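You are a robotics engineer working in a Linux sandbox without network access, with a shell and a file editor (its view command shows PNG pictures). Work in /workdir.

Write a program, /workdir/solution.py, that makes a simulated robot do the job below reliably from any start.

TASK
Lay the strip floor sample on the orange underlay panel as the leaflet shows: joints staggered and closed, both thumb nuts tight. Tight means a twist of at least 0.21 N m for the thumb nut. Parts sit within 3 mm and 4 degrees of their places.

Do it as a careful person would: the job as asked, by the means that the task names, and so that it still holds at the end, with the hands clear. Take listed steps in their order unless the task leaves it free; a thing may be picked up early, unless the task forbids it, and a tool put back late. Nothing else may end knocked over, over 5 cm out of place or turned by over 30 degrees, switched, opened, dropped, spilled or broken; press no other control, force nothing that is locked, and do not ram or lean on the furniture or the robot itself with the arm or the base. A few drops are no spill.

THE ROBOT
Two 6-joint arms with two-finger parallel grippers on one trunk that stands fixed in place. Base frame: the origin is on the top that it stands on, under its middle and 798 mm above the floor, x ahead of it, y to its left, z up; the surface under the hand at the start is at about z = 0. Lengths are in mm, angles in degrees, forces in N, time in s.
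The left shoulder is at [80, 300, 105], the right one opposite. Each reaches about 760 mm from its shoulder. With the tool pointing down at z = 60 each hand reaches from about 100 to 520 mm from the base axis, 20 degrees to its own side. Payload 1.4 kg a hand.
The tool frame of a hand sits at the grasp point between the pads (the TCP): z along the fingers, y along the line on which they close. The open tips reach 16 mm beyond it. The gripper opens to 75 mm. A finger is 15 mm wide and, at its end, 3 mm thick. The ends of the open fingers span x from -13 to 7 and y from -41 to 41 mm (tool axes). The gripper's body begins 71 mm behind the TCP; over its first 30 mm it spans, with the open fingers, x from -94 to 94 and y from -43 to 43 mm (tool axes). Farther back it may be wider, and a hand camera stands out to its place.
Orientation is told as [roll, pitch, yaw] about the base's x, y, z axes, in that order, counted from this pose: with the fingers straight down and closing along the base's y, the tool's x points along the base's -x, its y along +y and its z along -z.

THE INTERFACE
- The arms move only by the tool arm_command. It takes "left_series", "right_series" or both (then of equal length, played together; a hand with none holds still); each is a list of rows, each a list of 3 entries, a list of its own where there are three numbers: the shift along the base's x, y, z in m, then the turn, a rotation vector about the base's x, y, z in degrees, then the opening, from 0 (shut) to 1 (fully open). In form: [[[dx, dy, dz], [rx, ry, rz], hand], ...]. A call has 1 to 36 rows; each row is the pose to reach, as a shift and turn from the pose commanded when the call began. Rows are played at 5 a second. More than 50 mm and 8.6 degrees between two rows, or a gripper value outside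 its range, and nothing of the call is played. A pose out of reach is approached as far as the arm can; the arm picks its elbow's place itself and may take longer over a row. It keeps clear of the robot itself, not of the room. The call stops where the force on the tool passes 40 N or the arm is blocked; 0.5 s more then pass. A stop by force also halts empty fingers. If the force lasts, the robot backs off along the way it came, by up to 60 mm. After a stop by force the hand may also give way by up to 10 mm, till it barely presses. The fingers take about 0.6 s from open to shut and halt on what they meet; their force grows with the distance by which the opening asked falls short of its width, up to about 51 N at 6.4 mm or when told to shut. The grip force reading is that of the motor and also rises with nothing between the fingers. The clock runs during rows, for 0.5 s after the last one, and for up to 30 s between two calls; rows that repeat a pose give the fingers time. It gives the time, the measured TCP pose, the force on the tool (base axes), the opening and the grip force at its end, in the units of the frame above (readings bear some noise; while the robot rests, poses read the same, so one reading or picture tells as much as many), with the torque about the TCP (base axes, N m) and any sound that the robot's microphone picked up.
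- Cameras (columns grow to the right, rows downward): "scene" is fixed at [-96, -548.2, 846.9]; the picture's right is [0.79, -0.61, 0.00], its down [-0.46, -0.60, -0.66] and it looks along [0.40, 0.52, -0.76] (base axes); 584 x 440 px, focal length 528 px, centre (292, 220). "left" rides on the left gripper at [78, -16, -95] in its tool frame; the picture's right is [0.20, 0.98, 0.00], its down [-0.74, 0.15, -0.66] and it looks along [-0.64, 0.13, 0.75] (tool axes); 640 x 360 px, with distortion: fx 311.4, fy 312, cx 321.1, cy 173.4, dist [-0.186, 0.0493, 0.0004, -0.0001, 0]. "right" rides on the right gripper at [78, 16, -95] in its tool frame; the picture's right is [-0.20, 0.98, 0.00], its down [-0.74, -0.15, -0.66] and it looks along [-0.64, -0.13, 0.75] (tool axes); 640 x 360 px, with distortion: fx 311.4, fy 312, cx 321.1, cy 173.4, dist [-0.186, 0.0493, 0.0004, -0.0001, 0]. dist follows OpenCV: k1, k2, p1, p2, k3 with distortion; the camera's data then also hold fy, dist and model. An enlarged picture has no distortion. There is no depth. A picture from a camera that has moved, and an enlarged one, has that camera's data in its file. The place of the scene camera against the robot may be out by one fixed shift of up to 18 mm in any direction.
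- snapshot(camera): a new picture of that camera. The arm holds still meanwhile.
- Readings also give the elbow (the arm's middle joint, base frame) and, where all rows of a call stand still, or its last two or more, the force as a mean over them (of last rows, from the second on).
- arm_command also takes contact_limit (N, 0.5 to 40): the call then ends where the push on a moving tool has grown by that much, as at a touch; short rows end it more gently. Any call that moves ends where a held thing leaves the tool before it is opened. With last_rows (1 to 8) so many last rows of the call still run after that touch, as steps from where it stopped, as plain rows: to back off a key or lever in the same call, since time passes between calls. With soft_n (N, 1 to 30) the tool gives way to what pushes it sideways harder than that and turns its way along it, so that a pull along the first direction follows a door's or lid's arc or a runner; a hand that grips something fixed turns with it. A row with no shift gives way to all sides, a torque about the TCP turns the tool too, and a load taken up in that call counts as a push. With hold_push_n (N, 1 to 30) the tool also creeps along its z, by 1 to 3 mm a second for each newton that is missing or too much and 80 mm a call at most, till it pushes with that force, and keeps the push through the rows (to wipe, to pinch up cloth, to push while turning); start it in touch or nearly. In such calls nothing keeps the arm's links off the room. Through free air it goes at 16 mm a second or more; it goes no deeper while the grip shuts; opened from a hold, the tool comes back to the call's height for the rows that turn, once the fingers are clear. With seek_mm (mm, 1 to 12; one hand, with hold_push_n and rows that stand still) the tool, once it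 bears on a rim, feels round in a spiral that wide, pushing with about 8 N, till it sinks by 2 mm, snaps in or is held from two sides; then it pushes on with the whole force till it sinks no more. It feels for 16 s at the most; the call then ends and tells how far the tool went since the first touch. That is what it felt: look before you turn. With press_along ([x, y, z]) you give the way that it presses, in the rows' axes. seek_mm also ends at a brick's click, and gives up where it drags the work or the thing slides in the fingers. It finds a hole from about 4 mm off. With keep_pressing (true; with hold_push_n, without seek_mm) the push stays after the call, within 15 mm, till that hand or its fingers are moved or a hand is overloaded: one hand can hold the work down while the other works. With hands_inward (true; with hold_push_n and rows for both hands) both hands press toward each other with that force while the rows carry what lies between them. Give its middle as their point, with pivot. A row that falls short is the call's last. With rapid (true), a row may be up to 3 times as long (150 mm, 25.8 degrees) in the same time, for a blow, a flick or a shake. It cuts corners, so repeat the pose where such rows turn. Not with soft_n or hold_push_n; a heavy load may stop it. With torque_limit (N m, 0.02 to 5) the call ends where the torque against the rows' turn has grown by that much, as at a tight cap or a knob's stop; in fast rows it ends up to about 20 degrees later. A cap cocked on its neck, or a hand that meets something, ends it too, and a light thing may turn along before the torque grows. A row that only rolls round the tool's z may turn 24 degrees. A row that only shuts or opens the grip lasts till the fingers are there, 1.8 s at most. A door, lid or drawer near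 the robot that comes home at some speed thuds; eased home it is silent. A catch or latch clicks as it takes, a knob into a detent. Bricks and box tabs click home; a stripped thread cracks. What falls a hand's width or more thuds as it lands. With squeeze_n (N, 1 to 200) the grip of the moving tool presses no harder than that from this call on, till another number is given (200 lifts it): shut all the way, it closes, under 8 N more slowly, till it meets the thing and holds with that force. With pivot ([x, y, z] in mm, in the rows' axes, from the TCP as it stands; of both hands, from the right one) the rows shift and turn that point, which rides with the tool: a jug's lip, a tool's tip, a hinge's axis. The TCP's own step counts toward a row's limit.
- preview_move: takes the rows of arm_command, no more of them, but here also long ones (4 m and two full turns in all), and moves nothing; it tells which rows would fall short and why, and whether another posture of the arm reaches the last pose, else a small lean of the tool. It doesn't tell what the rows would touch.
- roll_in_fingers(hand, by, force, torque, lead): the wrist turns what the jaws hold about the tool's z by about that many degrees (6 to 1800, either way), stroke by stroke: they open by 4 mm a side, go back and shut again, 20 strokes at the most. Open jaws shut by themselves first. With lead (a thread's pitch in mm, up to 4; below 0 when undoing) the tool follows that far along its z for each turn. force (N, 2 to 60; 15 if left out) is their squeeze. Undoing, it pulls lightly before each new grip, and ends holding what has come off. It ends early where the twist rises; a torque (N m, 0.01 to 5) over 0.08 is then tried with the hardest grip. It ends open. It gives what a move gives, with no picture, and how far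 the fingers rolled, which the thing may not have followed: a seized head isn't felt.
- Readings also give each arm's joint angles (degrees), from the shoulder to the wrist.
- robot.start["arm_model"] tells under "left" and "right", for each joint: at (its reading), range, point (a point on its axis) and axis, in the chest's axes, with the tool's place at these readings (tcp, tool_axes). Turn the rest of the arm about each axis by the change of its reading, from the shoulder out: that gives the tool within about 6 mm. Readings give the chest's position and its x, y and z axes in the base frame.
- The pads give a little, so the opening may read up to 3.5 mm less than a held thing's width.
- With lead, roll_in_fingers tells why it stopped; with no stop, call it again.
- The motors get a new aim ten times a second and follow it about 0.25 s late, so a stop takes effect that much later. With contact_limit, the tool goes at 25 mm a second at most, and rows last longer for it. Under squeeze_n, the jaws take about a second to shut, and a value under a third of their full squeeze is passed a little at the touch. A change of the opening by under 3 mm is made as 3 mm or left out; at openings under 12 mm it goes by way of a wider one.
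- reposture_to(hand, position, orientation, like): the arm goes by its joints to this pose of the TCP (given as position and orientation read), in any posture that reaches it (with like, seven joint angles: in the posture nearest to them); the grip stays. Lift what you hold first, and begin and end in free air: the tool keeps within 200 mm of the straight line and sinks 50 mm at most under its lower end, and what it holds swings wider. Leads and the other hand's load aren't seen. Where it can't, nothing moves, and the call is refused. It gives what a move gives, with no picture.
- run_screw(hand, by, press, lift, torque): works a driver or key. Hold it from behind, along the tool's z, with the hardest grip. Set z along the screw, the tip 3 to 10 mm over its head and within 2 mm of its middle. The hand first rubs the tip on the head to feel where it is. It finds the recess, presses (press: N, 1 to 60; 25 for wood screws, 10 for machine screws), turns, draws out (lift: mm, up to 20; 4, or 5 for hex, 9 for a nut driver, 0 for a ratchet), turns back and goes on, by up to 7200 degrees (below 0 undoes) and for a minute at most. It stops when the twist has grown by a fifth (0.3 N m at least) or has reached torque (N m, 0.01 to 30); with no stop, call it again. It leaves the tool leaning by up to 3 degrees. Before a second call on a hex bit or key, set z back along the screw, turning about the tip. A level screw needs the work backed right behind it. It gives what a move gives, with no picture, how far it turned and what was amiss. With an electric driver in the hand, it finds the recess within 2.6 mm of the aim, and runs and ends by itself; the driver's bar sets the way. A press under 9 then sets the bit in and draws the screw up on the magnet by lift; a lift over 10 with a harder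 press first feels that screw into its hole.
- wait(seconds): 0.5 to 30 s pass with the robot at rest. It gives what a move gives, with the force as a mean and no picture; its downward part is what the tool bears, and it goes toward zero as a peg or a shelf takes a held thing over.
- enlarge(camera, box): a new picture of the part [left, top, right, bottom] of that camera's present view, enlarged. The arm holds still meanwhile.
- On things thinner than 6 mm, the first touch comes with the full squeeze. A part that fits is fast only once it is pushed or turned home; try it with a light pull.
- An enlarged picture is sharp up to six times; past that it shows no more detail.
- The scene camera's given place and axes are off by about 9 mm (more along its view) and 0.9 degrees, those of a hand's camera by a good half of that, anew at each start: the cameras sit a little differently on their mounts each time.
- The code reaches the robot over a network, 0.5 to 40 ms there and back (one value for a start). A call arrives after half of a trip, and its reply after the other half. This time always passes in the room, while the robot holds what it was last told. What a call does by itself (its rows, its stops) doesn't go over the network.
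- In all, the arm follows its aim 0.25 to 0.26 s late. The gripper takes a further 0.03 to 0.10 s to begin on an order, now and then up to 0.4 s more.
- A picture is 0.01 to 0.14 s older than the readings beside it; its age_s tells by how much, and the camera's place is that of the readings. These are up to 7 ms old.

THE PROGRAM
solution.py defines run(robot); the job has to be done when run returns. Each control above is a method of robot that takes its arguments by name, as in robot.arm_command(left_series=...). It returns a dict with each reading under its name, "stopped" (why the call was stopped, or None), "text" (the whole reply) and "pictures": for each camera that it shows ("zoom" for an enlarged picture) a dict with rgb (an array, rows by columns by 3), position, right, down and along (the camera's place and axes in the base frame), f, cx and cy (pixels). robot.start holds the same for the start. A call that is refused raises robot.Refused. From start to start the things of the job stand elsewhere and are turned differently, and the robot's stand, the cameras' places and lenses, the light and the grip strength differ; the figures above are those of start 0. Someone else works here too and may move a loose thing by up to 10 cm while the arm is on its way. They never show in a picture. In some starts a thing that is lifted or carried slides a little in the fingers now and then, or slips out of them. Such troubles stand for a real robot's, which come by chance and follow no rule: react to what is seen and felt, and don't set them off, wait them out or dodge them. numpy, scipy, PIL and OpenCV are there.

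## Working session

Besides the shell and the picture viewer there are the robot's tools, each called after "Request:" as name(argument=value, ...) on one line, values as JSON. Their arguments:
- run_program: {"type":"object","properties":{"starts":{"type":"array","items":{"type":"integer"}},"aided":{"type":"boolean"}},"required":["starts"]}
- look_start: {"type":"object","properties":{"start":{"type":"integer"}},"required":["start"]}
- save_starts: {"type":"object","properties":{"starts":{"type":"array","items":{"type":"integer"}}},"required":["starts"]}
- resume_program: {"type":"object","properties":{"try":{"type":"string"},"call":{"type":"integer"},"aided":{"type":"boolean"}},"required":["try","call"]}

Start 0 reads:
clock: 0.0
left_position: [398.6, 297.0, 117.7]
left_orientation: [-0.2, 1.0, 0.0]
left_wrist_force: [0.4, 0.3, 0.1]
left_torque: [0.0, 0.01, -0.04]
left_width: 74.9
left_finger_force: 0.0
left_joint angles: [0.4, 25.8, 0.0, 74.7, 80.5, 89.8, 0.4]
left_elbow: [195.0, 299.1, 343.0]
right_position: [397.3, -297.0, 120.3]
right_orientation: [0.2, 1.8, -0.1]
right_wrist_force: [0.9, 0.8, 0.0]
right_torque: [-0.01, 0.01, 0.0]
right_width: 74.9
right_finger_force: 0.2
right_joint angles: [0.3, 26.4, 0.0, 73.4, 82.0, 89.8, 0.4]
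right_elbow: [196.9, -299.1, 342.0]
chest position: [-0.0, 0.1, 105.2]
chest axes: [[1.0, 0.0, 0.0], [0.0, 1.0, 0.0], [0.0, 0.0, 1.0]]
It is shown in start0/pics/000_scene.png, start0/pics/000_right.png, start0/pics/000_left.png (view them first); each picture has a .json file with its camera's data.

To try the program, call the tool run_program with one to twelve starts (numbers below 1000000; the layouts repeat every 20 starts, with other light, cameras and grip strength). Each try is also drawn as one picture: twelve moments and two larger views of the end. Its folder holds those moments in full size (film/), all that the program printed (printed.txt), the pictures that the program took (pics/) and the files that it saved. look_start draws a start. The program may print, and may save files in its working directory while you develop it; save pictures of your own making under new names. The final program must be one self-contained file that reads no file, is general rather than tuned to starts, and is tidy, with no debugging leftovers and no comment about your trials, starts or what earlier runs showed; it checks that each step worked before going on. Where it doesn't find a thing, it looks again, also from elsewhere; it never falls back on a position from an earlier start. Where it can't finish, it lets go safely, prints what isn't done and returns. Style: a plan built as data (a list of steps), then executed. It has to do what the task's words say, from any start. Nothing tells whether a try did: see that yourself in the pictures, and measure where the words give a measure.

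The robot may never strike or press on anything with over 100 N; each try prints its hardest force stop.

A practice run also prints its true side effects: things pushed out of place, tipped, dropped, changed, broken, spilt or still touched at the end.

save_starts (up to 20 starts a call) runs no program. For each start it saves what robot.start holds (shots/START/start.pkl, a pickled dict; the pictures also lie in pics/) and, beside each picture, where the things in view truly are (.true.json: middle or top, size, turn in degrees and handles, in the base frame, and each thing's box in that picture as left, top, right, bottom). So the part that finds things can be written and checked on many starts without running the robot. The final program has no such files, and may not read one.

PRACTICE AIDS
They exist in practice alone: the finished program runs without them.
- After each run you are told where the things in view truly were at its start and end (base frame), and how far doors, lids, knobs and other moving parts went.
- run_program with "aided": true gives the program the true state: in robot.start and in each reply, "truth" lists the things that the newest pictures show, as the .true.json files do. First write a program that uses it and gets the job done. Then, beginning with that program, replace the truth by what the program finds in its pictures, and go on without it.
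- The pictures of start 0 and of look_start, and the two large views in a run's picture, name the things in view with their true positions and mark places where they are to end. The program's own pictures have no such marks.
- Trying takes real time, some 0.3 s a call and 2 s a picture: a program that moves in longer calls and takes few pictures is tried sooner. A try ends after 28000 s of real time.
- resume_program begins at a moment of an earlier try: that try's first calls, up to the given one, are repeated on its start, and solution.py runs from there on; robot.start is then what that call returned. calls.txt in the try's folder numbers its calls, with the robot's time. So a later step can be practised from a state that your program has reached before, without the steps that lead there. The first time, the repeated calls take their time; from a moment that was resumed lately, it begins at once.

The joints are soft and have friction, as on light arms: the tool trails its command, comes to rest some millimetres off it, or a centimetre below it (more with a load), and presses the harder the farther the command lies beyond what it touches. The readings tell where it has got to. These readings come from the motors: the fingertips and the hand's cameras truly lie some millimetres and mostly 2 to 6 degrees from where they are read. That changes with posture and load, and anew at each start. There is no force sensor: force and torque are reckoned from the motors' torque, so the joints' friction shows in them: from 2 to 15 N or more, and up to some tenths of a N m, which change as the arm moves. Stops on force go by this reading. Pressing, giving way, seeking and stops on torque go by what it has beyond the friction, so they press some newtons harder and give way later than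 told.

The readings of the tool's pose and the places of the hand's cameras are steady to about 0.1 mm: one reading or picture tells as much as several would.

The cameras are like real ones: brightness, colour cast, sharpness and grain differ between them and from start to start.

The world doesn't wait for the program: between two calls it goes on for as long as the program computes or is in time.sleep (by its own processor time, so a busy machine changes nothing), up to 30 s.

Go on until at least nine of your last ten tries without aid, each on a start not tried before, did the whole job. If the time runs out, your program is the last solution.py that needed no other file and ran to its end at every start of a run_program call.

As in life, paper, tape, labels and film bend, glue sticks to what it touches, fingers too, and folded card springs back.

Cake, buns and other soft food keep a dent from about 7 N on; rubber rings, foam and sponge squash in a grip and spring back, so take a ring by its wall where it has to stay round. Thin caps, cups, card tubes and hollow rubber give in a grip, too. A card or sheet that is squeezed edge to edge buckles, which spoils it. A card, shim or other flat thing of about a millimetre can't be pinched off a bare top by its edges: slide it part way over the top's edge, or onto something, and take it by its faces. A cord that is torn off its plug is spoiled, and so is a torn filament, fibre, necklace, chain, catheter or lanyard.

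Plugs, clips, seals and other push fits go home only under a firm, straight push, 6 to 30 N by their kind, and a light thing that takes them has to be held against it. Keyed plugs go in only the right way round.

```bash
cd /workdir; ls -laR . | head -50; cat start0/pics/*.json; nproc; free -g
```

```text
.:
total 16
drwxr-xr-x  4 agent agent 4096 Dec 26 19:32 .
drwxr-xr-x 22 root  root  4096 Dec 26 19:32 ..
drwxr-xr-x  2 agent agent 4096 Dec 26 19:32 pics
drwxr-xr-x  3 agent agent 4096 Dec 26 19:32 start0

./pics:
total 8
drwxr-xr-x 2 agent agent 4096 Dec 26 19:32 .
drwxr-xr-x 4 agent agent 4096 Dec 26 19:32 ..

./start0:
total 12
drwxr-xr-x 3 agent agent 4096 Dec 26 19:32 .
drwxr-xr-x 4 agent agent 4096 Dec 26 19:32 ..
drwxr-xr-x 2 agent agent 4096 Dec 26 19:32 pics

./start0/pics:
total 1144
drwxr-xr-x 2 agent agent   4096 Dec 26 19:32 .
drwxr-xr-x 3 agent agent   4096 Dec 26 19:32 ..
-rw-r--r-- 1 agent agent    274 Jan  1  1970 000_left.json
-rw-r--r-- 1 agent agent 324330 Jan  1  1970 000_left.png
-rw-r--r-- 1 agent agent    276 Jan  1  1970 000_right.json
-rw-r--r-- 1 agent agent 319389 Jan  1  1970 000_right.png
-rw-r--r-- 1 agent agent    194 Jan  1  1970 000_scene.json
-rw-r--r-- 1 agent agent 499747 Jan  1  1970 000_scene.png
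{"position": [322.6, 281.3, 214.1], "right": [-0.2028, 0.9792, -0.0007], "down": [0.7487, 0.1556, 0.6444], "along": [0.6311, 0.1302, -0.7646], "f": 311.4, "cx": 321.1, "cy": 173.4, "fy": 312.0, "dist": [-0.186, 0.0493, 0.0004, -0.0001, 0], "model": "radial", "age_s": 0.019}{"position": [323.7, -281.2, 217.1], "right": [0.2044, 0.9789, -0.0035], "down": [0.7572, -0.1559, 0.6344], "along": [0.6204, -0.1323, -0.7731], "f": 311.4, "cx": 321.1, "cy": 173.4, "fy": 312.0, "dist": [-0.186, 0.0493, 0.0004, -0.0001, 0], "model": "radial", "age_s": 0.016}{"position": [-96.0, -548.2, 846.9], "right": [0.7931, -0.6091, 0.0], "down": [-0.4603, -0.5992, -0.655], "along": [0.399, 0.5195, -0.7556], "f": 527.6, "cx": 292.0, "cy": 220.0, "age_s": 0.035}2
               total        used        free      shared  buff/cache   available
Mem:               3           0           3           0           0           3
Swap:              0           0           0
```

View /workdir/start0/pics/000_scene.png

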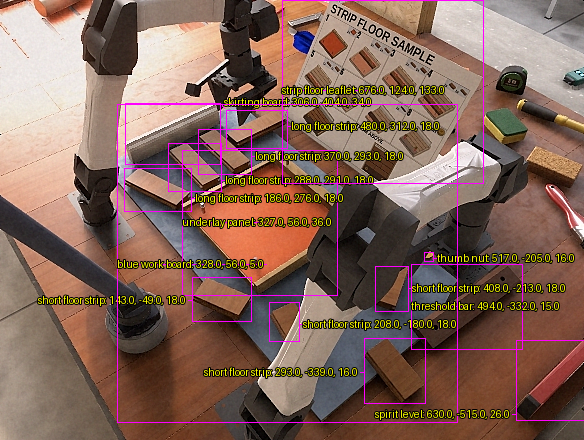

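View /workdir/start0/pics/000_right.png

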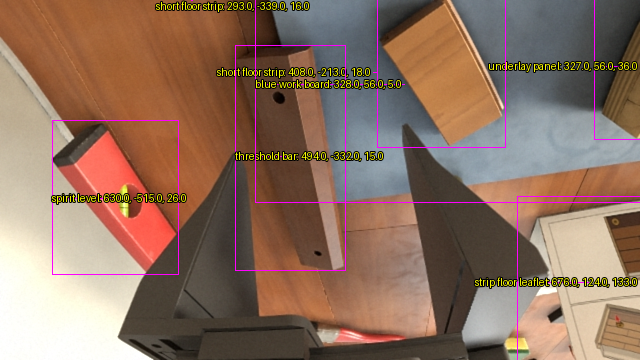

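View /workdir/start0/pics/000_left.png

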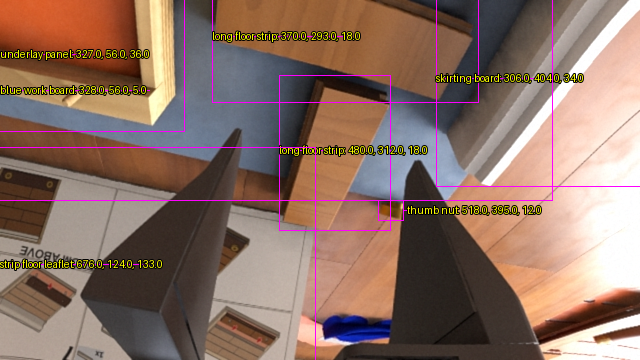

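Request:
save_starts(starts=[0,1,2,3,4,5,6,7,8,9,10,11,12,13,14,15,16,17,18,19])

```text
shots/0: start.pkl, pics/000_scene.true.json, pics/000_right.true.json, pics/000_left.true.json
shots/1: start.pkl, pics/000_scene.true.json, pics/000_right.true.json, pics/000_left.true.json
shots/2: start.pkl, pics/000_scene.true.json, pics/000_right.true.json, pics/000_left.true.json
shots/3: start.pkl, pics/000_scene.true.json, pics/000_right.true.json, pics/000_left.true.json
shots/4: start.pkl, pics/000_scene.true.json, pics/000_right.true.json, pics/000_left.true.json
shots/5: start.pkl, pics/000_scene.true.json, pics/000_right.true.json, pics/000_left.true.json
shots/6: start.pkl, pics/000_scene.true.json, pics/000_right.true.json, pics/000_left.true.json
shots/7: start.pkl, pics/000_scene.true.json, pics/000_right.true.json, pics/000_left.true.json
shots/8: start.pkl, pics/000_scene.true.json, pics/000_right.true.json, pics/000_left.true.json
shots/9: start.pkl, pics/000_scene.true.json, pics/000_right.true.json, pics/000_left.true.json
shots/10: start.pkl, pics/000_scene.true.json, pics/000_right.true.json, pics/000_left.true.json
shots/11: start.pkl, pics/000_scene.true.json, pics/000_right.true.json, pics/000_left.true.json
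shots/12: start.pkl, pics/000_scene.true.json, pics/000_right.true.json, pics/000_left.true.json
shots/13: start.pkl, pics/000_scene.true.json, pics/000_right.true.json, pics/000_left.true.json
shots/14: start.pkl, pics/000_scene.true.json, pics/000_right.true.json, pics/000_left.true.json
shots/15: start.pkl, pics/000_scene.true.json, pics/000_right.true.json, pics/000_left.true.json
shots/16: start.pkl, pics/000_scene.true.json, pics/000_right.true.json, pics/000_left.true.json
shots/17: start.pkl, pics/000_scene.true.json, pics/000_right.true.json, pics/000_left.true.json
shots/18: start.pkl, pics/000_scene.true.json, pics/000_right.true.json, pics/000_left.true.json
shots/19: start.pkl, pics/000_scene.true.json, pics/000_right.true.json, pics/000_left.true.json
```

```bash
cd /workdir; cat > solution.py <<'E'
import numpy as np
def run(robot):
    print({k:(v if k!='pictures' else list(v)) for k,v in robot.start.items()})
    r=robot.enlarge(camera='scene', box=[280,0,490,190])
    print(r['text'])
    r=robot.enlarge(camera='scene', box=[290,0,400,100])
    r=robot.enlarge(camera='scene', box=[380,20,490,120])
    r=robot.enlarge(camera='scene', box=[280,70,390,170])
    r=robot.enlarge(camera='scene', box=[360,90,470,190])
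    r=robot.enlarge(camera='scene', box=[170,140,350,300])
E
```

```text
(no output)
```

Request:
run_program(starts=[0], aided=true)

```text
start 0: the program ran to its end; ended at 0 s after 6 calls; force stops 0; side effects: none; picture: runs/002_start0/film.png
truly, at the start (base frame, mm): underlay panel middle [327.0, 56.0, 36.0], turned -89.0 degrees; long floor strip middle [186.0, 276.0, 18.0], turned -70.0 degrees; short floor strip middle [143.0, -49.0, 18.0], turned -64.0 degrees; short floor strip middle [293.0, -339.0, 16.0], turned -92.0 degrees; long floor strip middle [288.0, 291.0, 18.0], turned -90.0 degrees; long floor strip middle [370.0, 293.0, 18.0], turned -89.0 degrees; short floor strip middle [208.0, -180.0, 18.0], turned -100.0 degrees; short floor strip middle [408.0, -213.0, 18.0], turned -151.0 degrees; long floor strip middle [480.0, 312.0, 18.0], turned 0.0 degrees; skirting board middle [306.0, 404.0, 34.0], turned 1.0 degrees; threshold bar middle [494.0, -332.0, 15.0], turned 178.0 degrees; thumb nut middle [518.0, 395.0, 12.0], turned -25.0 degrees; thumb nut middle [517.0, -205.0, 16.0], turned -82.0 degrees; blue work board middle [328.0, 56.0, 5.0], turned -89.0 degrees; strip floor leaflet middle [676.0, 124.0, 133.0], turned -87.0 degrees; spirit level middle [630.0, -515.0, 26.0], turned 0.0 degrees
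truly, at the end (base frame, mm): underlay panel middle [327.0, 56.0, 36.0], turned -89.0 degrees; long floor strip middle [186.0, 276.0, 18.0], turned -70.0 degrees; short floor strip middle [143.0, -49.0, 18.0], turned -64.0 degrees; short floor strip middle [293.0, -339.0, 16.0], turned -92.0 degrees; long floor strip middle [288.0, 291.0, 18.0], turned -90.0 degrees; long floor strip middle [370.0, 293.0, 18.0], turned -89.0 degrees; short floor strip middle [208.0, -180.0, 18.0], turned -100.0 degrees; short floor strip middle [408.0, -213.0, 18.0], turned -151.0 degrees; long floor strip middle [480.0, 312.0, 18.0], turned 0.0 degrees; skirting board middle [306.0, 404.0, 34.0], turned 1.0 degrees; threshold bar middle [494.0, -332.0, 15.0], turned 178.0 degrees; thumb nut middle [518.0, 395.0, 12.0], turned -25.0 degrees; thumb nut middle [517.0, -205.0, 16.0], turned -82.0 degrees; blue work board middle [328.0, 56.0, 5.0], turned -89.0 degrees; strip floor leaflet middle [676.0, 124.0, 133.0], turned -87.0 degrees; spirit level middle [630.0, -515.0, 26.0], turned 0.0 degrees
: 0, 'foot_top_z': [9.0, 27.0]}, {'name': 'skirting board', 'centre': [306.0, 404.0, 34.0], 'size': [240.0, 22.0, 50.0], 'yaw': 1.0, 'tilt': 0, 'foot_top_z': [9.0, 59.0]}, {'name': 'threshold bar', 'centre': [494.0, -332.0, 15.0], 'size': [240.0, 49.0, 18.0], 'yaw': 178.0, 'tilt': 15, 'foot_top_z': [-1.0, 32.0]}, {'name': 'thumb nut', 'centre': [518.0, 395.0, 12.0], 'size': [30.0, 30.0, 14.0], 'yaw': -25.0, 'tilt': 47, 'foot_top_z': [-7.0, 31.0]}, {'name': 'thumb nut', 'centre': [517.0, -205.0, 16.0], 'size': [30.0, 30.0, 14.0], 'yaw': -82.0, 'tilt': 0, 'foot_top_z': [9.0, 23.0]}, {'name': 'blue work board', 'centre': [328.0, 56.0, 5.0], 'size': [760.0, 380.0, 9.0], 'yaw': -89.0, 'tilt':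 0, 'foot_top_z': [0.0, 9.0]}, {'name': 'strip floor leaflet', 'centre': [676.0, 124.0, 133.0], 'size': [420.0, 193.0, 265.0], 'yaw': -87.0, 'tilt': 0, 'foot_top_z': [0.0, 265.0]}, {'name': 'spirit level', 'centre': [630.0, -515.0, 26.0], 'size': [450.0, 22.0, 52.0], 'yaw': 0.0, 'tilt': 0, 'foot_top_z': [0.0, 52.0]}], 'pictures': ['scene', 'right', 'left'], 'arm_model': {'left': {'at': [0.36, 25.78, 0.0, 74.7, 80.5, 89.82, 0.36], 'range': [[-148.0, 173.0], [-88.0, 118.0], [0.0, 0.0], [2.0, 175.0], [-88.0, 88.0], [2.0, 178.0], [-118.0, 118.0]], 'point': [[60.0, 300.0, -40.9], [80.0, 299.9, 0.0], [80.0, 299.9, 0.0], [194.8, 299.1, 237.8], [446.6, 297.6, 252.2], [484.9, 297.3, 177.5], [444.8, 297.5, 142.9]], 'axis': [[0.0, 0.0, -1.0], [0.0062, 1.0, 0.0], [0.0, 0.0, 0.0], [0.0062, 1.0, 0.0], [0.0062, 1.0, 0.0], [0.9998, -0.0062, -0.0172], [0.0172, 0.003, 0.9998]], 'slides': [False, False, False, False, False, False, False], 'tcp': [398.5, 297.1, 12.7], 'tool_axes': [[-0.9999, -0.0001, 0.0172], [-0.0002, 1.0, -0.003], [-0.0172, -0.003, -0.9998]]}, 'right': {'at': [0.34, 26.35, 0.0, 73.41, 82.0, 89.78, 0.43], 'range': [[-148.0, 173.0], [-88.0, 118.0], [0.0, 0.0], [2.0, 175.0], [-88.0, 88.0], [2.0, 178.0], [-118.0, 118.0]], 'point': [[60.0, -300.0, -40.9], [80.0, -299.9, 0.0], [80.0, -299.9, 0.0], [197.2, -299.2, 236.6], [448.8, -297.7, 254.2], [486.0, -297.5, 179.0], [445.4, -297.6, 144.9]], 'axis': [[0.0, 0.0, 1.0], [-0.0059, 1.0, 0.0], [0.0, 0.0, 0.0], [-0.0059, 1.0, 0.0], [-0.0059, 1.0, 0.0], [-0.9995, -0.0059, 0.0308], [-0.0308, 0.0036, -0.9995]], 'slides': [False, False, False, False, False, False, False], 'tcp': [397.4, -297.0, 15.4], 'tool_axes': [[-0.9995, 0.0015, 0.0308], [0.0017, 1.0, 0.0036], [-0.0308, 0.0036, -0.9995]]}}}
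2.32 times; it has an f, cx and cy of its own
```

```bash
cd /workdir; ls -R runs | head -50; cat runs/002_start0/printed.txt | head -c 5000; cat runs/002_start0/calls.txt; python3 -c "import sys,cv2,scipy,numpy;print(sys.version,cv2.__version__,scipy.__version__,numpy.__version__)"; pip list 2>/dev/null; which gcc g++ cc
```

```text
runs:
002_start0

runs/002_start0:
calls.txt
film
film.png
pics
printed.txt
solution.py

runs/002_start0/film:
00_0s.png
01_0s.png
02_0s.png
03_0s.png
04_0s.png
05_0s.png
06_0s.png
07_0s.png
08_0s.png
09_0s.png
10_0s.png
11_0s.png

runs/002_start0/pics:
000_left.json
000_left.png
000_right.json
000_right.png
000_scene.json
000_scene.png
001_zoom.json
001_zoom.png
002_zoom.json
002_zoom.png
003_zoom.json
003_zoom.png
004_zoom.json
004_zoom.png
005_zoom.json
005_zoom.png
006_zoom.json
006_zoom.png
{'stopped': None, 'text': 'clock: 0.0\nleft_position: [398.6, 297.0, 117.7]\nleft_orientation: [-0.2, 1.0, 0.0]\nleft_wrist_force: [0.4, 0.3, 0.1]\nleft_torque: [0.0, 0.01, -0.04]\nleft_width: 74.9\nleft_finger_force: 0.0\nleft_joint angles: [0.4, 25.8, 0.0, 74.7, 80.5, 89.8, 0.4]\nleft_elbow: [195.0, 299.1, 343.0]\nright_position: [397.3, -297.0, 120.3]\nright_orientation: [0.2, 1.8, -0.1]\nright_wrist_force: [0.9, 0.8, 0.0]\nright_torque: [-0.01, 0.01, 0.0]\nright_width: 74.9\nright_finger_force: 0.2\nright_joint angles: [0.3, 26.4, 0.0, 73.4, 82.0, 89.8, 0.4]\nright_elbow: [196.9, -299.1, 342.0]\nchest position: [-0.0, 0.1, 105.2]\nchest axes: [[1.0, 0.0, 0.0], [0.0, 1.0, 0.0], [0.0, 0.0, 1.0]]', 'clock': 0.0, 'left_position': [398.6, 297.0, 117.7], 'left_orientation': [-0.2, 1.0, 0.0], 'left_wrist_force': [0.4, 0.3, 0.1], 'left_torque': [0.0, 0.01, -0.04], 'left_width': 74.9, 'left_finger_force': 0.0, 'left_joint angles': [0.4, 25.8, 0.0, 74.7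, 80.5, 89.8, 0.4], 'left_elbow': [195.0, 299.1, 343.0], 'right_position': [397.3, -297.0, 120.3], 'right_orientation': [0.2, 1.8, -0.1], 'right_wrist_force': [0.9, 0.8, 0.0], 'right_torque': [-0.01, 0.01, 0.0], 'right_width': 74.9, 'right_finger_force': 0.2, 'right_joint angles': [0.3, 26.4, 0.0, 73.4, 82.0, 89.8, 0.4], 'right_elbow': [196.9, -299.1, 342.0], 'chest position': [-0.0, 0.1, 105.2], 'chest axes': [[1.0, 0.0, 0.0], [0.0, 1.0, 0.0], [0.0, 0.0, 1.0]], 'truth': [{'name': 'underlay panel', 'centre': [327.0, 56.0, 36.0], 'size': [262.0, 255.0, 54.0], 'yaw': -89.0, 'tilt': 0, 'foot_top_z': [9.0, 63.0]}, {'name': 'long floor strip', 'centre': [186.0, 276.0, 18.0], 'size': [145.0, 50.0, 18.0], 'yaw': -70.0, 'tilt': 0, 'foot_top_z': [9.0, 27.0]}, {'name': 'short floor strip', 'centre': [143.0, -49.0, 18.0], 'size': [95.0, 50.0, 18.0], 'yaw': -64.0, 'tilt': 0, 'foot_top_z': [9.0, 27.0]}, {'name': 'short floor strip', 'centre': [293.0, -339.0, 16.0], 'size': [95.0, 50.0, 18.0], 'yaw': -92.0, 'tilt': 8, 'foot_top_z': [0.0, 32.0]}, {'name': 'long floor strip', 'centre': [288.0, 291.0, 18.0], 'size': [145.0, 50.0, 18.0], 'yaw': -90.0, 'tilt': 0, 'foot_top_z': [9.0, 27.0]}, {'name': 'long floor strip', 'centre': [370.0, 293.0, 18.0], 'size': [145.0, 50.0, 18.0], 'yaw': -89.0, 'tilt': 0, 'foot_top_z': [9.0, 27.0]}, {'name': 'short floor strip', 'centre': [208.0, -180.0, 18.0], 'size': [95.0, 50.0, 18.0], 'yaw': -100.0, 'tilt': 0, 'foot_top_z': [9.0, 27.0]}, {'name': 'short floor strip', 'centre': [408.0, -213.0, 18.0], 'size': [95.0, 50.0, 18.0], 'yaw': -151.0, 'tilt': 0, 'foot_top_z': [9.0, 27.0]}, {'name': 'long floor strip', 'centre': [480.0, 312.0, 18.0], 'size': [145.0, 50.0, 18.0], 'yaw': 0.0, 'tilt': 0, 'foot_top_z': [9.0, 27.0]}, {'name': 'skirting board', 'centre':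 [306.0, 404.0, 34.0], 'size': [240.0, 22.0, 50.0], 'yaw': 1.0, 'tilt': 0, 'foot_top_z': [9.0, 59.0]}, {'name': 'threshold bar', 'centre': [494.0, -332.0, 15.0], 'size': [240.0, 49.0, 18.0], 'yaw': 178.0, 'tilt': 15, 'foot_top_z': [-1.0, 32.0]}, {'name': 'thumb nut', 'centre': [518.0, 395.0, 12.0], 'size': [30.0, 30.0, 14.0], 'yaw': -25.0, 'tilt': 47, 'foot_top_z': [-7.0, 31.0]}, {'name': 'thumb nut', 'centre': [517.0, -205.0, 16.0], 'size': [30.0, 30.0, 14.0], 'yaw': -82.0, 'tilt': 0, 'foot_top_z': [9.0, 23.0]}, {'name': 'blue work board', 'centre': [328.0, 56.0, 5.0], 'size': [760.0, 380.0, 9.0], 'yaw': -89.0, 'tilt': 0, 'foot_top_z': [0.0, 9.0]}, {'name': 'strip floor leaflet', 'centre': [676.0, 124.0, 133.0], 'size': [420.0, 193.0, 265.0], 'yaw': -87.0, 'tilt': 0, 'foot_top_z': [0.0, 265.0]}, {'name': 'spirit level', 'centre': [630.0, -515.0, 26.0], 'size': [450.0, 22.0, 52.0], 'yaw': 0.0, 'tilt': 0, 'foot_top_z': [0.0, 52.0]}], 'pictures': ['scene', 'right', 'left'], 'arm_model': {'left': {'at': [0.36, 25.78, 0.0, 74.7, 80.5, 89.82, 0.36], 'range': [[-148.0, 173.0], [-88.0, 118.0], [0.0, 0.0], [2.0, 175.0], [-88.0, 88.0], [2.0, 178.0], [-118.0, 118.0]], 'point': [[60.0, 300.0, -40.9], [80.0, 299.9, 0.0], [80.0, 299.9, 0.0], [194.8, 299.1, 237.8], [446.6, 297.6, 252.2], [484.9, 297.3, 177.5], [444.8, 297.5, 142.9]], 'axis': [[0.0, 0.0, -1.0], [0.0062, 1.0, 0.0], [0.0, 0.0, 0.0], [0.0062, 1.0, 0.0], [0.0062, 1.0, 0.0], [0.9998, -0.0062, -0.0172], [0.0172, 0.003, 0.9998]], 'slides': [False, False, False, False, False, False, False], 'tcp': [398.5, 297.1, 12.7], 'tool_axes': [[-0.9999, -0.0001, 0.0172], [-0.0002, 1.0, -0.003], [-0.0172, -0.003, -0.9998]]}, 'right': {'at': [0.34, 26.35, 0.0, 73.41, 82.0, 89.78, 0.43], 'range': [[-148.0, 173.0], [-88.0, 118.0], [0.0, 0.0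], [2.0, 175.0], [-88.0, 88.0], [2.0, 178.0], [-118.0, 118.0]], 'point': [[60.0, -300.0, -40.9], [80.0, -299.9, 0.0], [80.0, -299.9, 0.0], [197.2, -299.2, 236.6], [448.8, -297.7, 254.2], [486.0, -297.5, 179.0], [445.4, -297.6, 144.9]], 'axis': [[0.0, 0.0, 1.0], [-0.0059, 1.0, 0.0], [0.0, 0.0, 0.0], [-0.0059, 1.0, 0.0], [-0.0059, 1.0, 0.0], [-0.9995, -0.0059, 0.0308], [-0.0308, 0.0036, -0.9995]], 'slides': [False, False, False, False, 1 0.0 s enlarge
2 0.1 s enlarge
3 0.1 s enlarge
4 0.1 s enlarge
5 0.2 s enlarge
6 0.2 s enlarge
3.13.15 (main, Aug  5 2026, 12:25:43) [GCC 15.3.0] 4.12.0 1.16.1 2.3.5which: no gcc in (/usr/local/sbin:/usr/local/bin:/usr/sbin:/usr/bin:/sbin:/bin)
which: no g++ in (/usr/local/sbin:/usr/local/bin:/usr/sbin:/usr/bin:/sbin:/bin)
which: no cc in (/usr/local/sbin:/usr/local/bin:/usr/sbin:/usr/bin:/sbin:/bin)
```

View /workdir/runs/002_start0/film.png

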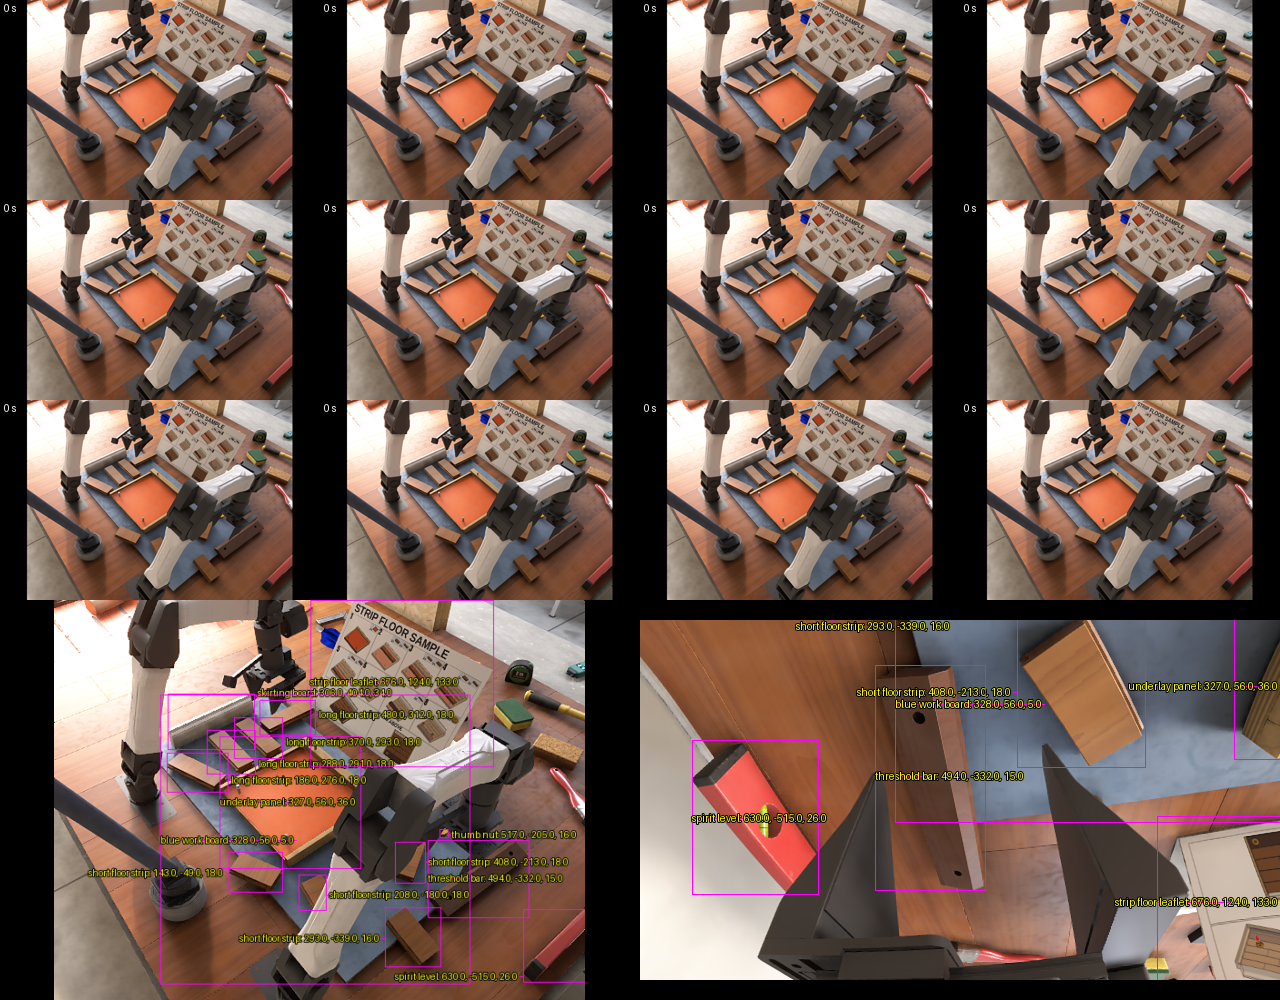

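View /workdir/runs/002_start0/pics/001_zoom.png

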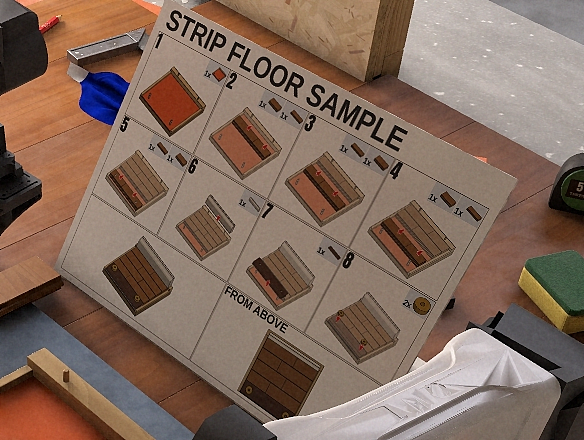

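View /workdir/runs/002_start0/pics/002_zoom.png

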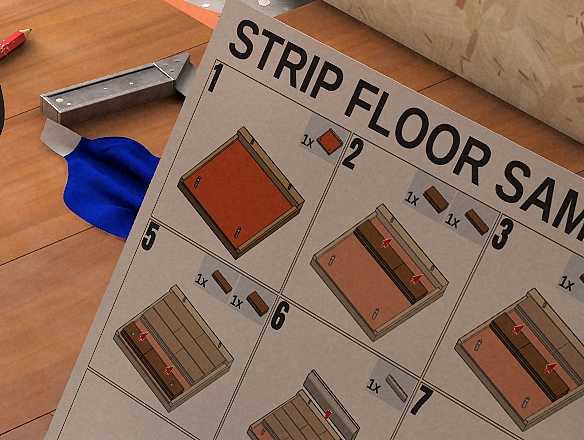

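View /workdir/runs/002_start0/pics/006_zoom.png

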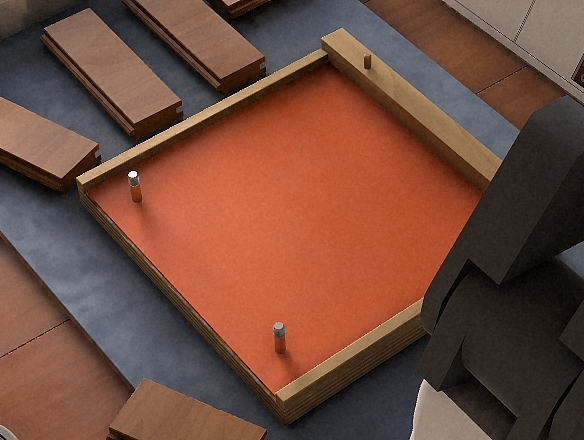

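```bash
cd /workdir; cat > tab.py <<'E'
import json,pickle,numpy as np,cv2
ims=[]
for s in range(20):
    d=pickle.load(open(f'shots/{s}/start.pkl','rb'))
    T={}
    for c in ['scene','left','right']:
        j=json.load(open(f'shots/{s}/pics/000_{c}.true.json'))
        if s==0 and c=='scene': print(j if isinstance(j,dict) else j[:2], d.keys())
        for t in (j if isinstance(j,list) else j.get('things',[])):
            T[(t['name'],tuple(t.get('centre',t.get('top',[]))))]=t
    print('==',s,d['left_position'],d['right_position'],d['pictures']['scene']['position'],d['pictures']['scene']['f'])
    for k,t in T.items():
        print('   ',t['name'],t.get('centre'),t['size'],t['yaw'],t['tilt'])
    ims.append(d['pictures']['scene']['rgb'][:,:,::-1])
for k in range(4):
    pass
for k in range(0,20,6):
    a=ims[k:k+6]
    while len(a)<6:a.append(a[0]*0)
    cv2.imwrite(f'/tmp/m{k}.png',np.vstack([np.hstack(a[:3]),np.hstack(a[3:])]))
E
python3 tab.py > /tmp/tab.txt; head -c 14000 /tmp/tab.txt
```

```text
{'time_s': 0.0, 'things': [{'name': 'underlay panel', 'centre': [327.0, 56.0, 36.0], 'size': [262.0, 255.0, 54.0], 'yaw': -89.0, 'tilt': 0, 'foot_top_z': [9.0, 63.0], 'box': [182, 150, 337, 295]}, {'name': 'long floor strip', 'centre': [186.0, 276.0, 18.0], 'size': [145.0, 50.0, 18.0], 'yaw': -70.0, 'tilt': 0, 'foot_top_z': [9.0, 27.0], 'box': [124, 168, 191, 211]}, {'name': 'short floor strip', 'centre': [143.0, -49.0, 18.0], 'size': [95.0, 50.0, 18.0], 'yaw': -64.0, 'tilt': 0, 'foot_top_z': [9.0, 27.0], 'box': [192, 277, 251, 321]}, {'name': 'short floor strip', 'centre': [293.0, -339.0, 16.0], 'size': [95.0, 50.0, 18.0], 'yaw': -92.0, 'tilt': 8, 'foot_top_z': [0.0, 32.0], 'box': [364, 338, 425, 403]}, {'name': 'long floor strip', 'centre': [288.0, 291.0, 18.0], 'size':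 [145.0, 50.0, 18.0], 'yaw': -90.0, 'tilt': 0, 'foot_top_z': [9.0, 27.0], 'box': [168, 143, 221, 191]}, {'name': 'long floor strip', 'centre': [370.0, 293.0, 18.0], 'size': [145.0, 50.0, 18.0], 'yaw': -89.0, 'tilt': 0, 'foot_top_z': [9.0, 27.0], 'box': [198, 129, 251, 174]}, {'name': 'short floor strip', 'centre': [208.0, -180.0, 18.0], 'size': [95.0, 50.0, 18.0], 'yaw': -100.0, 'tilt': 0, 'foot_top_z': [9.0, 27.0], 'box': [269, 302, 299, 341]}, {'name': 'short floor strip', 'centre': [408.0, -213.0, 18.0], 'size': [95.0, 50.0, 18.0], 'yaw': -151.0, 'tilt': 0, 'foot_top_z': [9.0, 27.0], 'box': [375, 266, 408, 311]}, {'name': 'long floor strip', 'centre': [480.0, 312.0, 18.0], 'size': [145.0, 50.0, 18.0], 'yaw': 0.0, 'tilt': 0, 'foot_top_z': [9.0, 27.0], 'box': [226, 110, 287, 148]}, {'name': 'skirting board', 'centre': [306.0, 404.0, 34.0], 'size': [240.0, 22.0, 50.0], 'yaw': 1.0, 'tilt': 0, 'foot_top_z': [9.0, 59.0], 'box': [125, 103, 220, 164]}, {'name': 'threshold bar', 'centre': [494.0, -332.0, 15.0], 'size': [240.0, 49.0, 18.0], 'yaw': 178.0, 'tilt': 15, 'foot_top_z': [-1.0, 32.0], 'box': [411, 264, 522, 349]}, {'name': 'thumb nut', 'centre': [518.0, 395.0, 12.0], 'size': [30.0, 30.0, 14.0], 'yaw': -25.0, 'tilt': 47, 'foot_top_z': [-7.0, 31.0]}, {'name': 'thumb nut', 'centre': [517.0, -205.0, 16.0], 'size': [30.0, 30.0, 14.0], 'yaw': -82.0, 'tilt': 0, 'foot_top_z': [9.0, 23.0], 'box': [424, 252, 433, 261]}, {'name': 'blue work board', 'centre': [328.0, 56.0, 5.0], 'size': [760.0, 380.0, 9.0], 'yaw': -89.0, 'tilt': 0, 'foot_top_z': [0.0, 9.0], 'box': [117, 104, 457, 422]}, {'name': 'strip floor leaflet', 'centre': [676.0, 124.0, 133.0], 'size': [420.0, 193.0, 265.0], 'yaw': -87.0, 'tilt': 0, 'foot_top_z': [0.0, 265.0], 'box': [282, 0, 483, 183]}, {'name': 'spirit level',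 'centre': [630.0, -515.0, 26.0], 'size': [450.0, 22.0, 52.0], 'yaw': 0.0, 'tilt': 0, 'foot_top_z': [0.0, 52.0], 'box': [516, 340, 584, 420]}]} dict_keys(['stopped', 'text', 'clock', 'left_position', 'left_orientation', 'left_wrist_force', 'left_torque', 'left_width', 'left_finger_force', 'left_joint angles', 'left_elbow', 'right_position', 'right_orientation', 'right_wrist_force', 'right_torque', 'right_width', 'right_finger_force', 'right_joint angles', 'right_elbow', 'chest position', 'chest axes', 'pictures', 'arm_model'])
== 0 [398.6, 297.0, 117.7] [397.3, -297.0, 120.3] [ -96.  -548.2  846.9] 527.6
    underlay panel [327.0, 56.0, 36.0] [262.0, 255.0, 54.0] -89.0 0
    long floor strip [186.0, 276.0, 18.0] [145.0, 50.0, 18.0] -70.0 0
    short floor strip [143.0, -49.0, 18.0] [95.0, 50.0, 18.0] -64.0 0
    short floor strip [293.0, -339.0, 16.0] [95.0, 50.0, 18.0] -92.0 8
    long floor strip [288.0, 291.0, 18.0] [145.0, 50.0, 18.0] -90.0 0
    long floor strip [370.0, 293.0, 18.0] [145.0, 50.0, 18.0] -89.0 0
    short floor strip [208.0, -180.0, 18.0] [95.0, 50.0, 18.0] -100.0 0
    short floor strip [408.0, -213.0, 18.0] [95.0, 50.0, 18.0] -151.0 0
    long floor strip [480.0, 312.0, 18.0] [145.0, 50.0, 18.0] 0.0 0
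    skirting board [306.0, 404.0, 34.0] [240.0, 22.0, 50.0] 1.0 0
    threshold bar [494.0, -332.0, 15.0] [240.0, 49.0, 18.0] 178.0 15
    thumb nut [518.0, 395.0, 12.0] [30.0, 30.0, 14.0] -25.0 47
    thumb nut [517.0, -205.0, 16.0] [30.0, 30.0, 14.0] -82.0 0
    blue work board [328.0, 56.0, 5.0] [760.0, 380.0, 9.0] -89.0 0
    strip floor leaflet [676.0, 124.0, 133.0] [420.0, 193.0, 265.0] -87.0 0
    spirit level [630.0, -515.0, 26.0] [450.0, 22.0, 52.0] 0.0 0
== 1 [396.6, 297.1, 114.1] [397.6, -297.1, 121.1] [-448.   638.2  830.6] 604.4
    underlay panel [341.0, -100.0, 36.0] [262.0, 255.0, 54.0] -90.0 0
    long floor strip [265.0, 141.0, 18.0] [145.0, 50.0, 18.0] -114.0 0
    short floor strip [185.0, -324.0, 18.0] [95.0, 50.0, 18.0] 37.0 0
    short floor strip [412.0, -490.0, 16.0] [95.0, 50.0, 18.0] -178.0 15
    long floor strip [142.0, 116.0, 16.0] [145.0, 50.0, 18.0] -96.0 14
    long floor strip [388.0, 136.0, 18.0] [145.0, 50.0, 18.0] -90.0 0
    short floor strip [232.0, -443.0, 18.0] [95.0, 50.0, 18.0] 61.0 0
    short floor strip [536.0, -388.0, 17.0] [95.0, 50.0, 18.0] 142.0 10
    long floor strip [471.0, 136.0, 18.0] [145.0, 50.0, 18.0] -89.0 0
    skirting board [327.0, 249.0, 34.0] [240.0, 22.0, 50.0] 0.0 0
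    threshold bar [315.0, -493.0, 17.0] [240.0, 49.0, 18.0] 91.0 4
    thumb nut [545.0, 211.0, 8.0] [30.0, 30.0, 14.0] 148.0 12
    thumb nut [383.0, -431.0, 16.0] [30.0, 30.0, 14.0] -172.0 0
    blue work board [342.0, -100.0, 5.0] [760.0, 380.0, 9.0] -90.0 0
    strip floor leaflet [682.0, -105.0, 133.0] [420.0, 193.0, 265.0] -88.0 0
    spirit level [630.0, -665.0, 26.0] [450.0, 22.0, 52.0] 0.0 0
== 2 [398.1, 297.1, 117.7] [399.6, -297.3, 128.1] [-208.   580.9 1141.4] 604.4
    underlay panel [385.0, -168.0, 36.0] [262.0, 255.0, 54.0] -90.0 0
    long floor strip [244.0, 66.0, 18.0] [145.0, 50.0, 18.0] 133.0 0
    short floor strip [342.0, -385.0, 18.0] [95.0, 50.0, 18.0] -118.0 0
    short floor strip [191.0, -245.0, 17.0] [95.0, 50.0, 18.0] -111.0 14
    long floor strip [351.0, 68.0, 18.0] [145.0, 50.0, 18.0] -91.0 0
    long floor strip [433.0, 68.0, 18.0] [145.0, 50.0, 18.0] -90.0 0
    short floor strip [431.0, -379.0, 18.0] [95.0, 50.0, 18.0] -89.0 0
    short floor strip [513.0, -379.0, 18.0] [95.0, 50.0, 18.0] -90.0 0
    long floor strip [515.0, 67.0, 18.0] [145.0, 50.0, 18.0] -89.0 0
    skirting board [372.0, 181.0, 34.0] [240.0, 22.0, 50.0] 0.0 0
    threshold bar [384.0, -523.0, 18.0] [240.0, 49.0, 18.0] -18.0 0
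    thumb nut [482.0, 247.0, 7.0] [30.0, 30.0, 14.0] 125.0 0
    thumb nut [555.0, -545.0, 16.0] [30.0, 30.0, 14.0] -85.0 0
    blue work board [385.0, -168.0, 5.0] [760.0, 380.0, 9.0] -90.0 0
    strip floor leaflet [730.0, -183.0, 133.0] [420.0, 193.0, 265.0] -84.0 0
== 3 [397.5, 296.7, 106.4] [398.7, -297.1, 119.1] [ -266.6 -1096.8  1325.8] 604.4
    underlay panel [302.0, 16.0, 36.0] [262.0, 255.0, 54.0] 79.0 0
    long floor strip [203.0, 269.0, 18.0] [145.0, 50.0, 18.0] 6.0 0
    short floor strip [296.0, -377.0, 16.0] [95.0, 50.0, 18.0] 4.0 15
    short floor strip [214.0, -192.0, 18.0] [95.0, 50.0, 18.0] 105.0 0
    long floor strip [345.0, 247.0, 18.0] [145.0, 50.0, 18.0] -97.0 0
    long floor strip [426.0, 239.0, 18.0] [145.0, 50.0, 18.0] -96.0 0
    short floor strip [383.0, -206.0, 18.0] [95.0, 50.0, 18.0] -94.0 0
    short floor strip [465.0, -214.0, 18.0] [95.0, 50.0, 18.0] -96.0 0
    long floor strip [508.0, 231.0, 18.0] [145.0, 50.0, 18.0] -94.0 0
    skirting board [376.0, 358.0, 34.0] [240.0, 22.0, 50.0] -6.0 0
    threshold bar [312.0, -304.0, 18.0] [240.0, 49.0, 18.0] -6.0 0
    thumb nut [561.0, 368.0, 16.0] [30.0, 30.0, 14.0] -68.0 0
    thumb nut [425.0, -387.0, 12.0] [30.0, 30.0, 14.0] -141.0 45
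    blue work board [357.0, 9.0, 5.0] [760.0, 380.0, 9.0] -96.0 0
    spirit level [680.0, -565.0, 26.0] [450.0, 22.0, 52.0] 0.0 0
    strip floor leaflet [725.0, -33.0, 133.0] [420.0, 193.0, 265.0] -90.0 0
== 4 [396.6, 297.0, 114.2] [397.4, -296.8, 121.5] [-391.  1136.4 1226.3] 604.4
    underlay panel [406.0, -2.0, 36.0] [262.0, 255.0, 54.0] 180.0 0
    long floor strip [191.0, 239.0, 16.0] [145.0, 50.0, 18.0] -78.0 12
    short floor strip [202.0, -278.0, 18.0] [95.0, 50.0, 18.0] -86.0 0
    short floor strip [328.0, -203.0, 18.0] [95.0, 50.0, 18.0] -45.0 0
    long floor strip [357.0, 236.0, 18.0] [145.0, 50.0, 18.0] -91.0 0
    long floor strip [438.0, 236.0, 18.0] [145.0, 50.0, 18.0] -90.0 0
    short floor strip [221.0, -126.0, 18.0] [95.0, 50.0, 18.0] -106.0 0
    short floor strip [562.0, -370.0, 18.0] [95.0, 50.0, 18.0] 48.0 0
    long floor strip [563.0, 336.0, 18.0] [145.0, 50.0, 18.0] 107.0 0
    skirting board [327.0, 403.0, 32.0] [240.0, 22.0, 50.0] 25.0 6
    threshold bar [347.0, -394.0, 17.0] [240.0, 49.0, 18.0] 128.0 4
    thumb nut [480.0, 395.0, 7.0] [30.0, 30.0, 14.0] 31.0 0
    thumb nut [470.0, -388.0, 11.0] [30.0, 30.0, 14.0] 8.0 46
    blue work board [392.0, 0.0, 5.0] [760.0, 380.0, 9.0] -90.0 0
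    spirit level [680.0, -565.0, 26.0] [450.0, 22.0, 52.0] 0.0 0
    strip floor leaflet [732.0, -47.0, 133.0] [420.0, 193.0, 265.0] -94.0 0
== 5 [397.7, 296.8, 114.4] [397.6, -297.6, 121.4] [ -249.6 -1335.2  1255.8] 604.4
    underlay panel [330.0, -132.0, 36.0] [262.0, 255.0, 54.0] -89.0 0
    long floor strip [161.0, 72.0, 18.0] [145.0, 50.0, 18.0] 156.0 0
    short floor strip [179.0, -340.0, 18.0] [95.0, 50.0, 18.0] 118.0 0
    short floor strip [299.0, -343.0, 18.0] [95.0, 50.0, 18.0] -88.0 0
    long floor strip [292.0, 104.0, 18.0] [145.0, 50.0, 18.0] -90.0 0
    long floor strip [374.0, 105.0, 18.0] [145.0, 50.0, 18.0] -89.0 0
    short floor strip [381.0, -342.0, 18.0] [95.0, 50.0, 18.0] -88.0 0
    short floor strip [462.0, -341.0, 18.0] [95.0, 50.0, 18.0] -89.0 0
    long floor strip [521.0, 214.0, 17.0] [145.0, 50.0, 18.0] -4.0 7
    skirting board [310.0, 217.0, 34.0] [240.0, 22.0, 50.0] 1.0 0
    threshold bar [342.0, -526.0, 17.0] [240.0, 49.0, 18.0] -71.0 4
    thumb nut [524.0, 152.0, 12.0] [30.0, 30.0, 14.0] 2.0 43
    thumb nut [496.0, -500.0, 16.0] [30.0, 30.0, 14.0] 95.0 0
    blue work board [331.0, -132.0, 5.0] [760.0, 380.0, 9.0] -89.0 0
    strip floor leaflet [674.0, -157.0, 133.0] [420.0, 193.0, 265.0] -84.0 0
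== 6 [397.0, 297.1, 114.0] [397.9, -297.2, 120.7] [ -12.1 -866.4 1154. ] 604.4
    underlay panel [392.0, -102.0, 36.0] [262.0, 255.0, 54.0] -90.0 0
    long floor strip [213.0, 147.0, 18.0] [145.0, 50.0, 18.0] -86.0 0
    short floor strip [228.0, -322.0, 18.0] [95.0, 50.0, 18.0] -125.0 0
    short floor strip [406.0, -313.0, 18.0] [95.0, 50.0, 18.0] 140.0 0
    long floor strip [356.0, 134.0, 18.0] [145.0, 50.0, 18.0] -91.0 0
    long floor strip [438.0, 134.0, 18.0] [145.0, 50.0, 18.0] -90.0 0
    short floor strip [196.0, -170.0, 17.0] [95.0, 50.0, 18.0] 155.0 9
    short floor strip [451.0, -489.0, 16.0] [95.0, 50.0, 18.0] -5.0 18
    long floor strip [530.0, 156.0, 18.0] [145.0, 50.0, 18.0] 95.0 0
    skirting board [316.0, 300.0, 31.0] [240.0, 22.0, 50.0] 19.0 7
    threshold bar [379.0, -418.0, 18.0] [240.0, 49.0, 18.0] 0.0 0
    thumb nut [568.0, 278.0, 16.0] [30.0, 30.0, 14.0] -107.0 0
    thumb nut [572.0, -426.0, 16.0] [30.0, 30.0, 14.0] 50.0 0
    blue work board [392.0, -102.0, 5.0] [760.0, 380.0, 9.0] -90.0 0
    strip floor leaflet [742.0, -132.0, 133.0] [420.0, 193.0, 265.0] -87.0 0
== 7 [397.7, 297.0, 114.6] [397.1, -297.0, 121.5] [-271.2 -956.7 1516.6] 604.4
    underlay panel [391.0, -50.0, 36.0] [262.0, 255.0, 54.0] -90.0 0
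    long floor strip [195.0, 203.0, 17.0] [145.0, 50.0, 18.0] 37.0 7
    short floor strip [193.0, -241.0, 16.0] [95.0, 50.0, 18.0] -101.0 14
    short floor strip [297.0, -250.0, 18.0] [95.0, 50.0, 18.0] -125.0 0
    long floor strip [332.0, 196.0, 18.0] [145.0, 50.0, 18.0] 99.0 0
    long floor strip [438.0, 186.0, 18.0] [145.0, 50.0, 18.0] -90.0 0
    short floor strip [309.0, -385.0, 18.0] [95.0, 50.0, 18.0] -150.0 0
    short floor strip [461.0, -272.0, 18.0] [95.0, 50.0, 18.0] -96.0 0
    long floor strip [521.0, 186.0, 18.0] [145.0, 50.0, 18.0] -89.0 0
    skirting board [377.0, 299.0, 34.0] [240.0, 22.0, 50.0] 0.0 0
    threshold bar [562.0, -441.0, 16.0] [240.0, 49.0, 18.0] 171.0 11
    thumb nut [404.0, 349.0, 7.0] [30.0, 30.0, 14.0] -151.0 0
    thumb nut [387.0, -252.0, 16.0] [30.0, 30.0, 14.0] -97.0 0
    blue work board [392.0, -50.0, 5.0] [760.0, 380.0, 9.0] -90.0 0
    strip floor leaflet [722.0, -26.0, 133.0] [420.0, 193.0, 265.0] -84.0 0
    spirit level [680.0, -615.0, 26.0] [450.0, 22.0, 52.0] 0.0 0
== 8 [396.5, 297.1, 113.7] [397.6, -297.3, 121.1] [ -5.1 243.4 945.7] 504.1
    underlay panel [391.0, -150.0, 36.0] [262.0, 255.0, 54.0] -90.0 0
    long floor strip [208.0, 133.0, 18.0] [145.0, 50.0, 18.0] 92.0 0
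    short floor strip [195.0, -264.0, 16.0] [95.0, 50.0, 18.0] 91.0 17
    short floor strip [357.0, -361.0, 18.0] [95.0, 50.0, 18.0] -89.0 0
    long floor strip [195.0, -86.0, 17.0] [145.0, 50.0, 18.0] -114.0 10
    long floor strip [373.0, 37.0, 18.0] [145.0, 50.0, 18.0] -2.0 0
    short floor strip [439.0, -361.0, 18.0] [95.0, 50.0, 18.0] -89.0 0
    short floor strip [521.0, -361.0, 18.0] [95.0, 50.0, 18.0] -90.0 0
    long floor strip [521.0, 86.0, 18.0] [145.0, 50.0, 18.0] -89.0 0
    skirting board [380.0, 244.0, 33.0] [240.0, 22.0, 50.0] -153.0 7
    threshold bar [414.0, -548.0, 17.0] [240.0, 49.0, 18.0] -81.0 4
    thumb nut [574.0, 219.0, 16.0] [30.0, 30.0, 14.0] 24.0 0
    thumb nut [556.0, -144.0, 16.0] [30.0, 30.0, 14.0] -3.0 0
    blue work board [392.0, -150.0, 5.0] [760.0, 380.0, 9.0] -90.0 0
    strip floor leaflet [732.0, -131.0, 133.0] [420.0, 193.0, 265.0] -85.0 0
== 9 [397.7, 297.1, 114.0] [397.5, -296.7, 121.0] [-262.6 -661.8 1196. ] 604.4
    underlay panel [384.0, -68.0, 36.0] [262.0, 255.0, 54.0] -89.0 0
    long floor strip [224.0, 245.0, 18.0] [145.0, 50.0, 18.0] 120.0 0
    short floor strip [256.0, -314.0, 18.0] [95.0, 50.0, 18.0] 92.0 0
    short floor strip [201.0, -127.0, 18.0] [95.0, 50.0, 18.0] 67.0 0
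    long floor strip [343.0, 167.0, 18.0] [145.0, 50.0, 18.0] -90.0 0
    long floor strip [425.0, 169.0, 18.0] [145.0, 50.0, 18.0] -89.0 0
    short floor 
```

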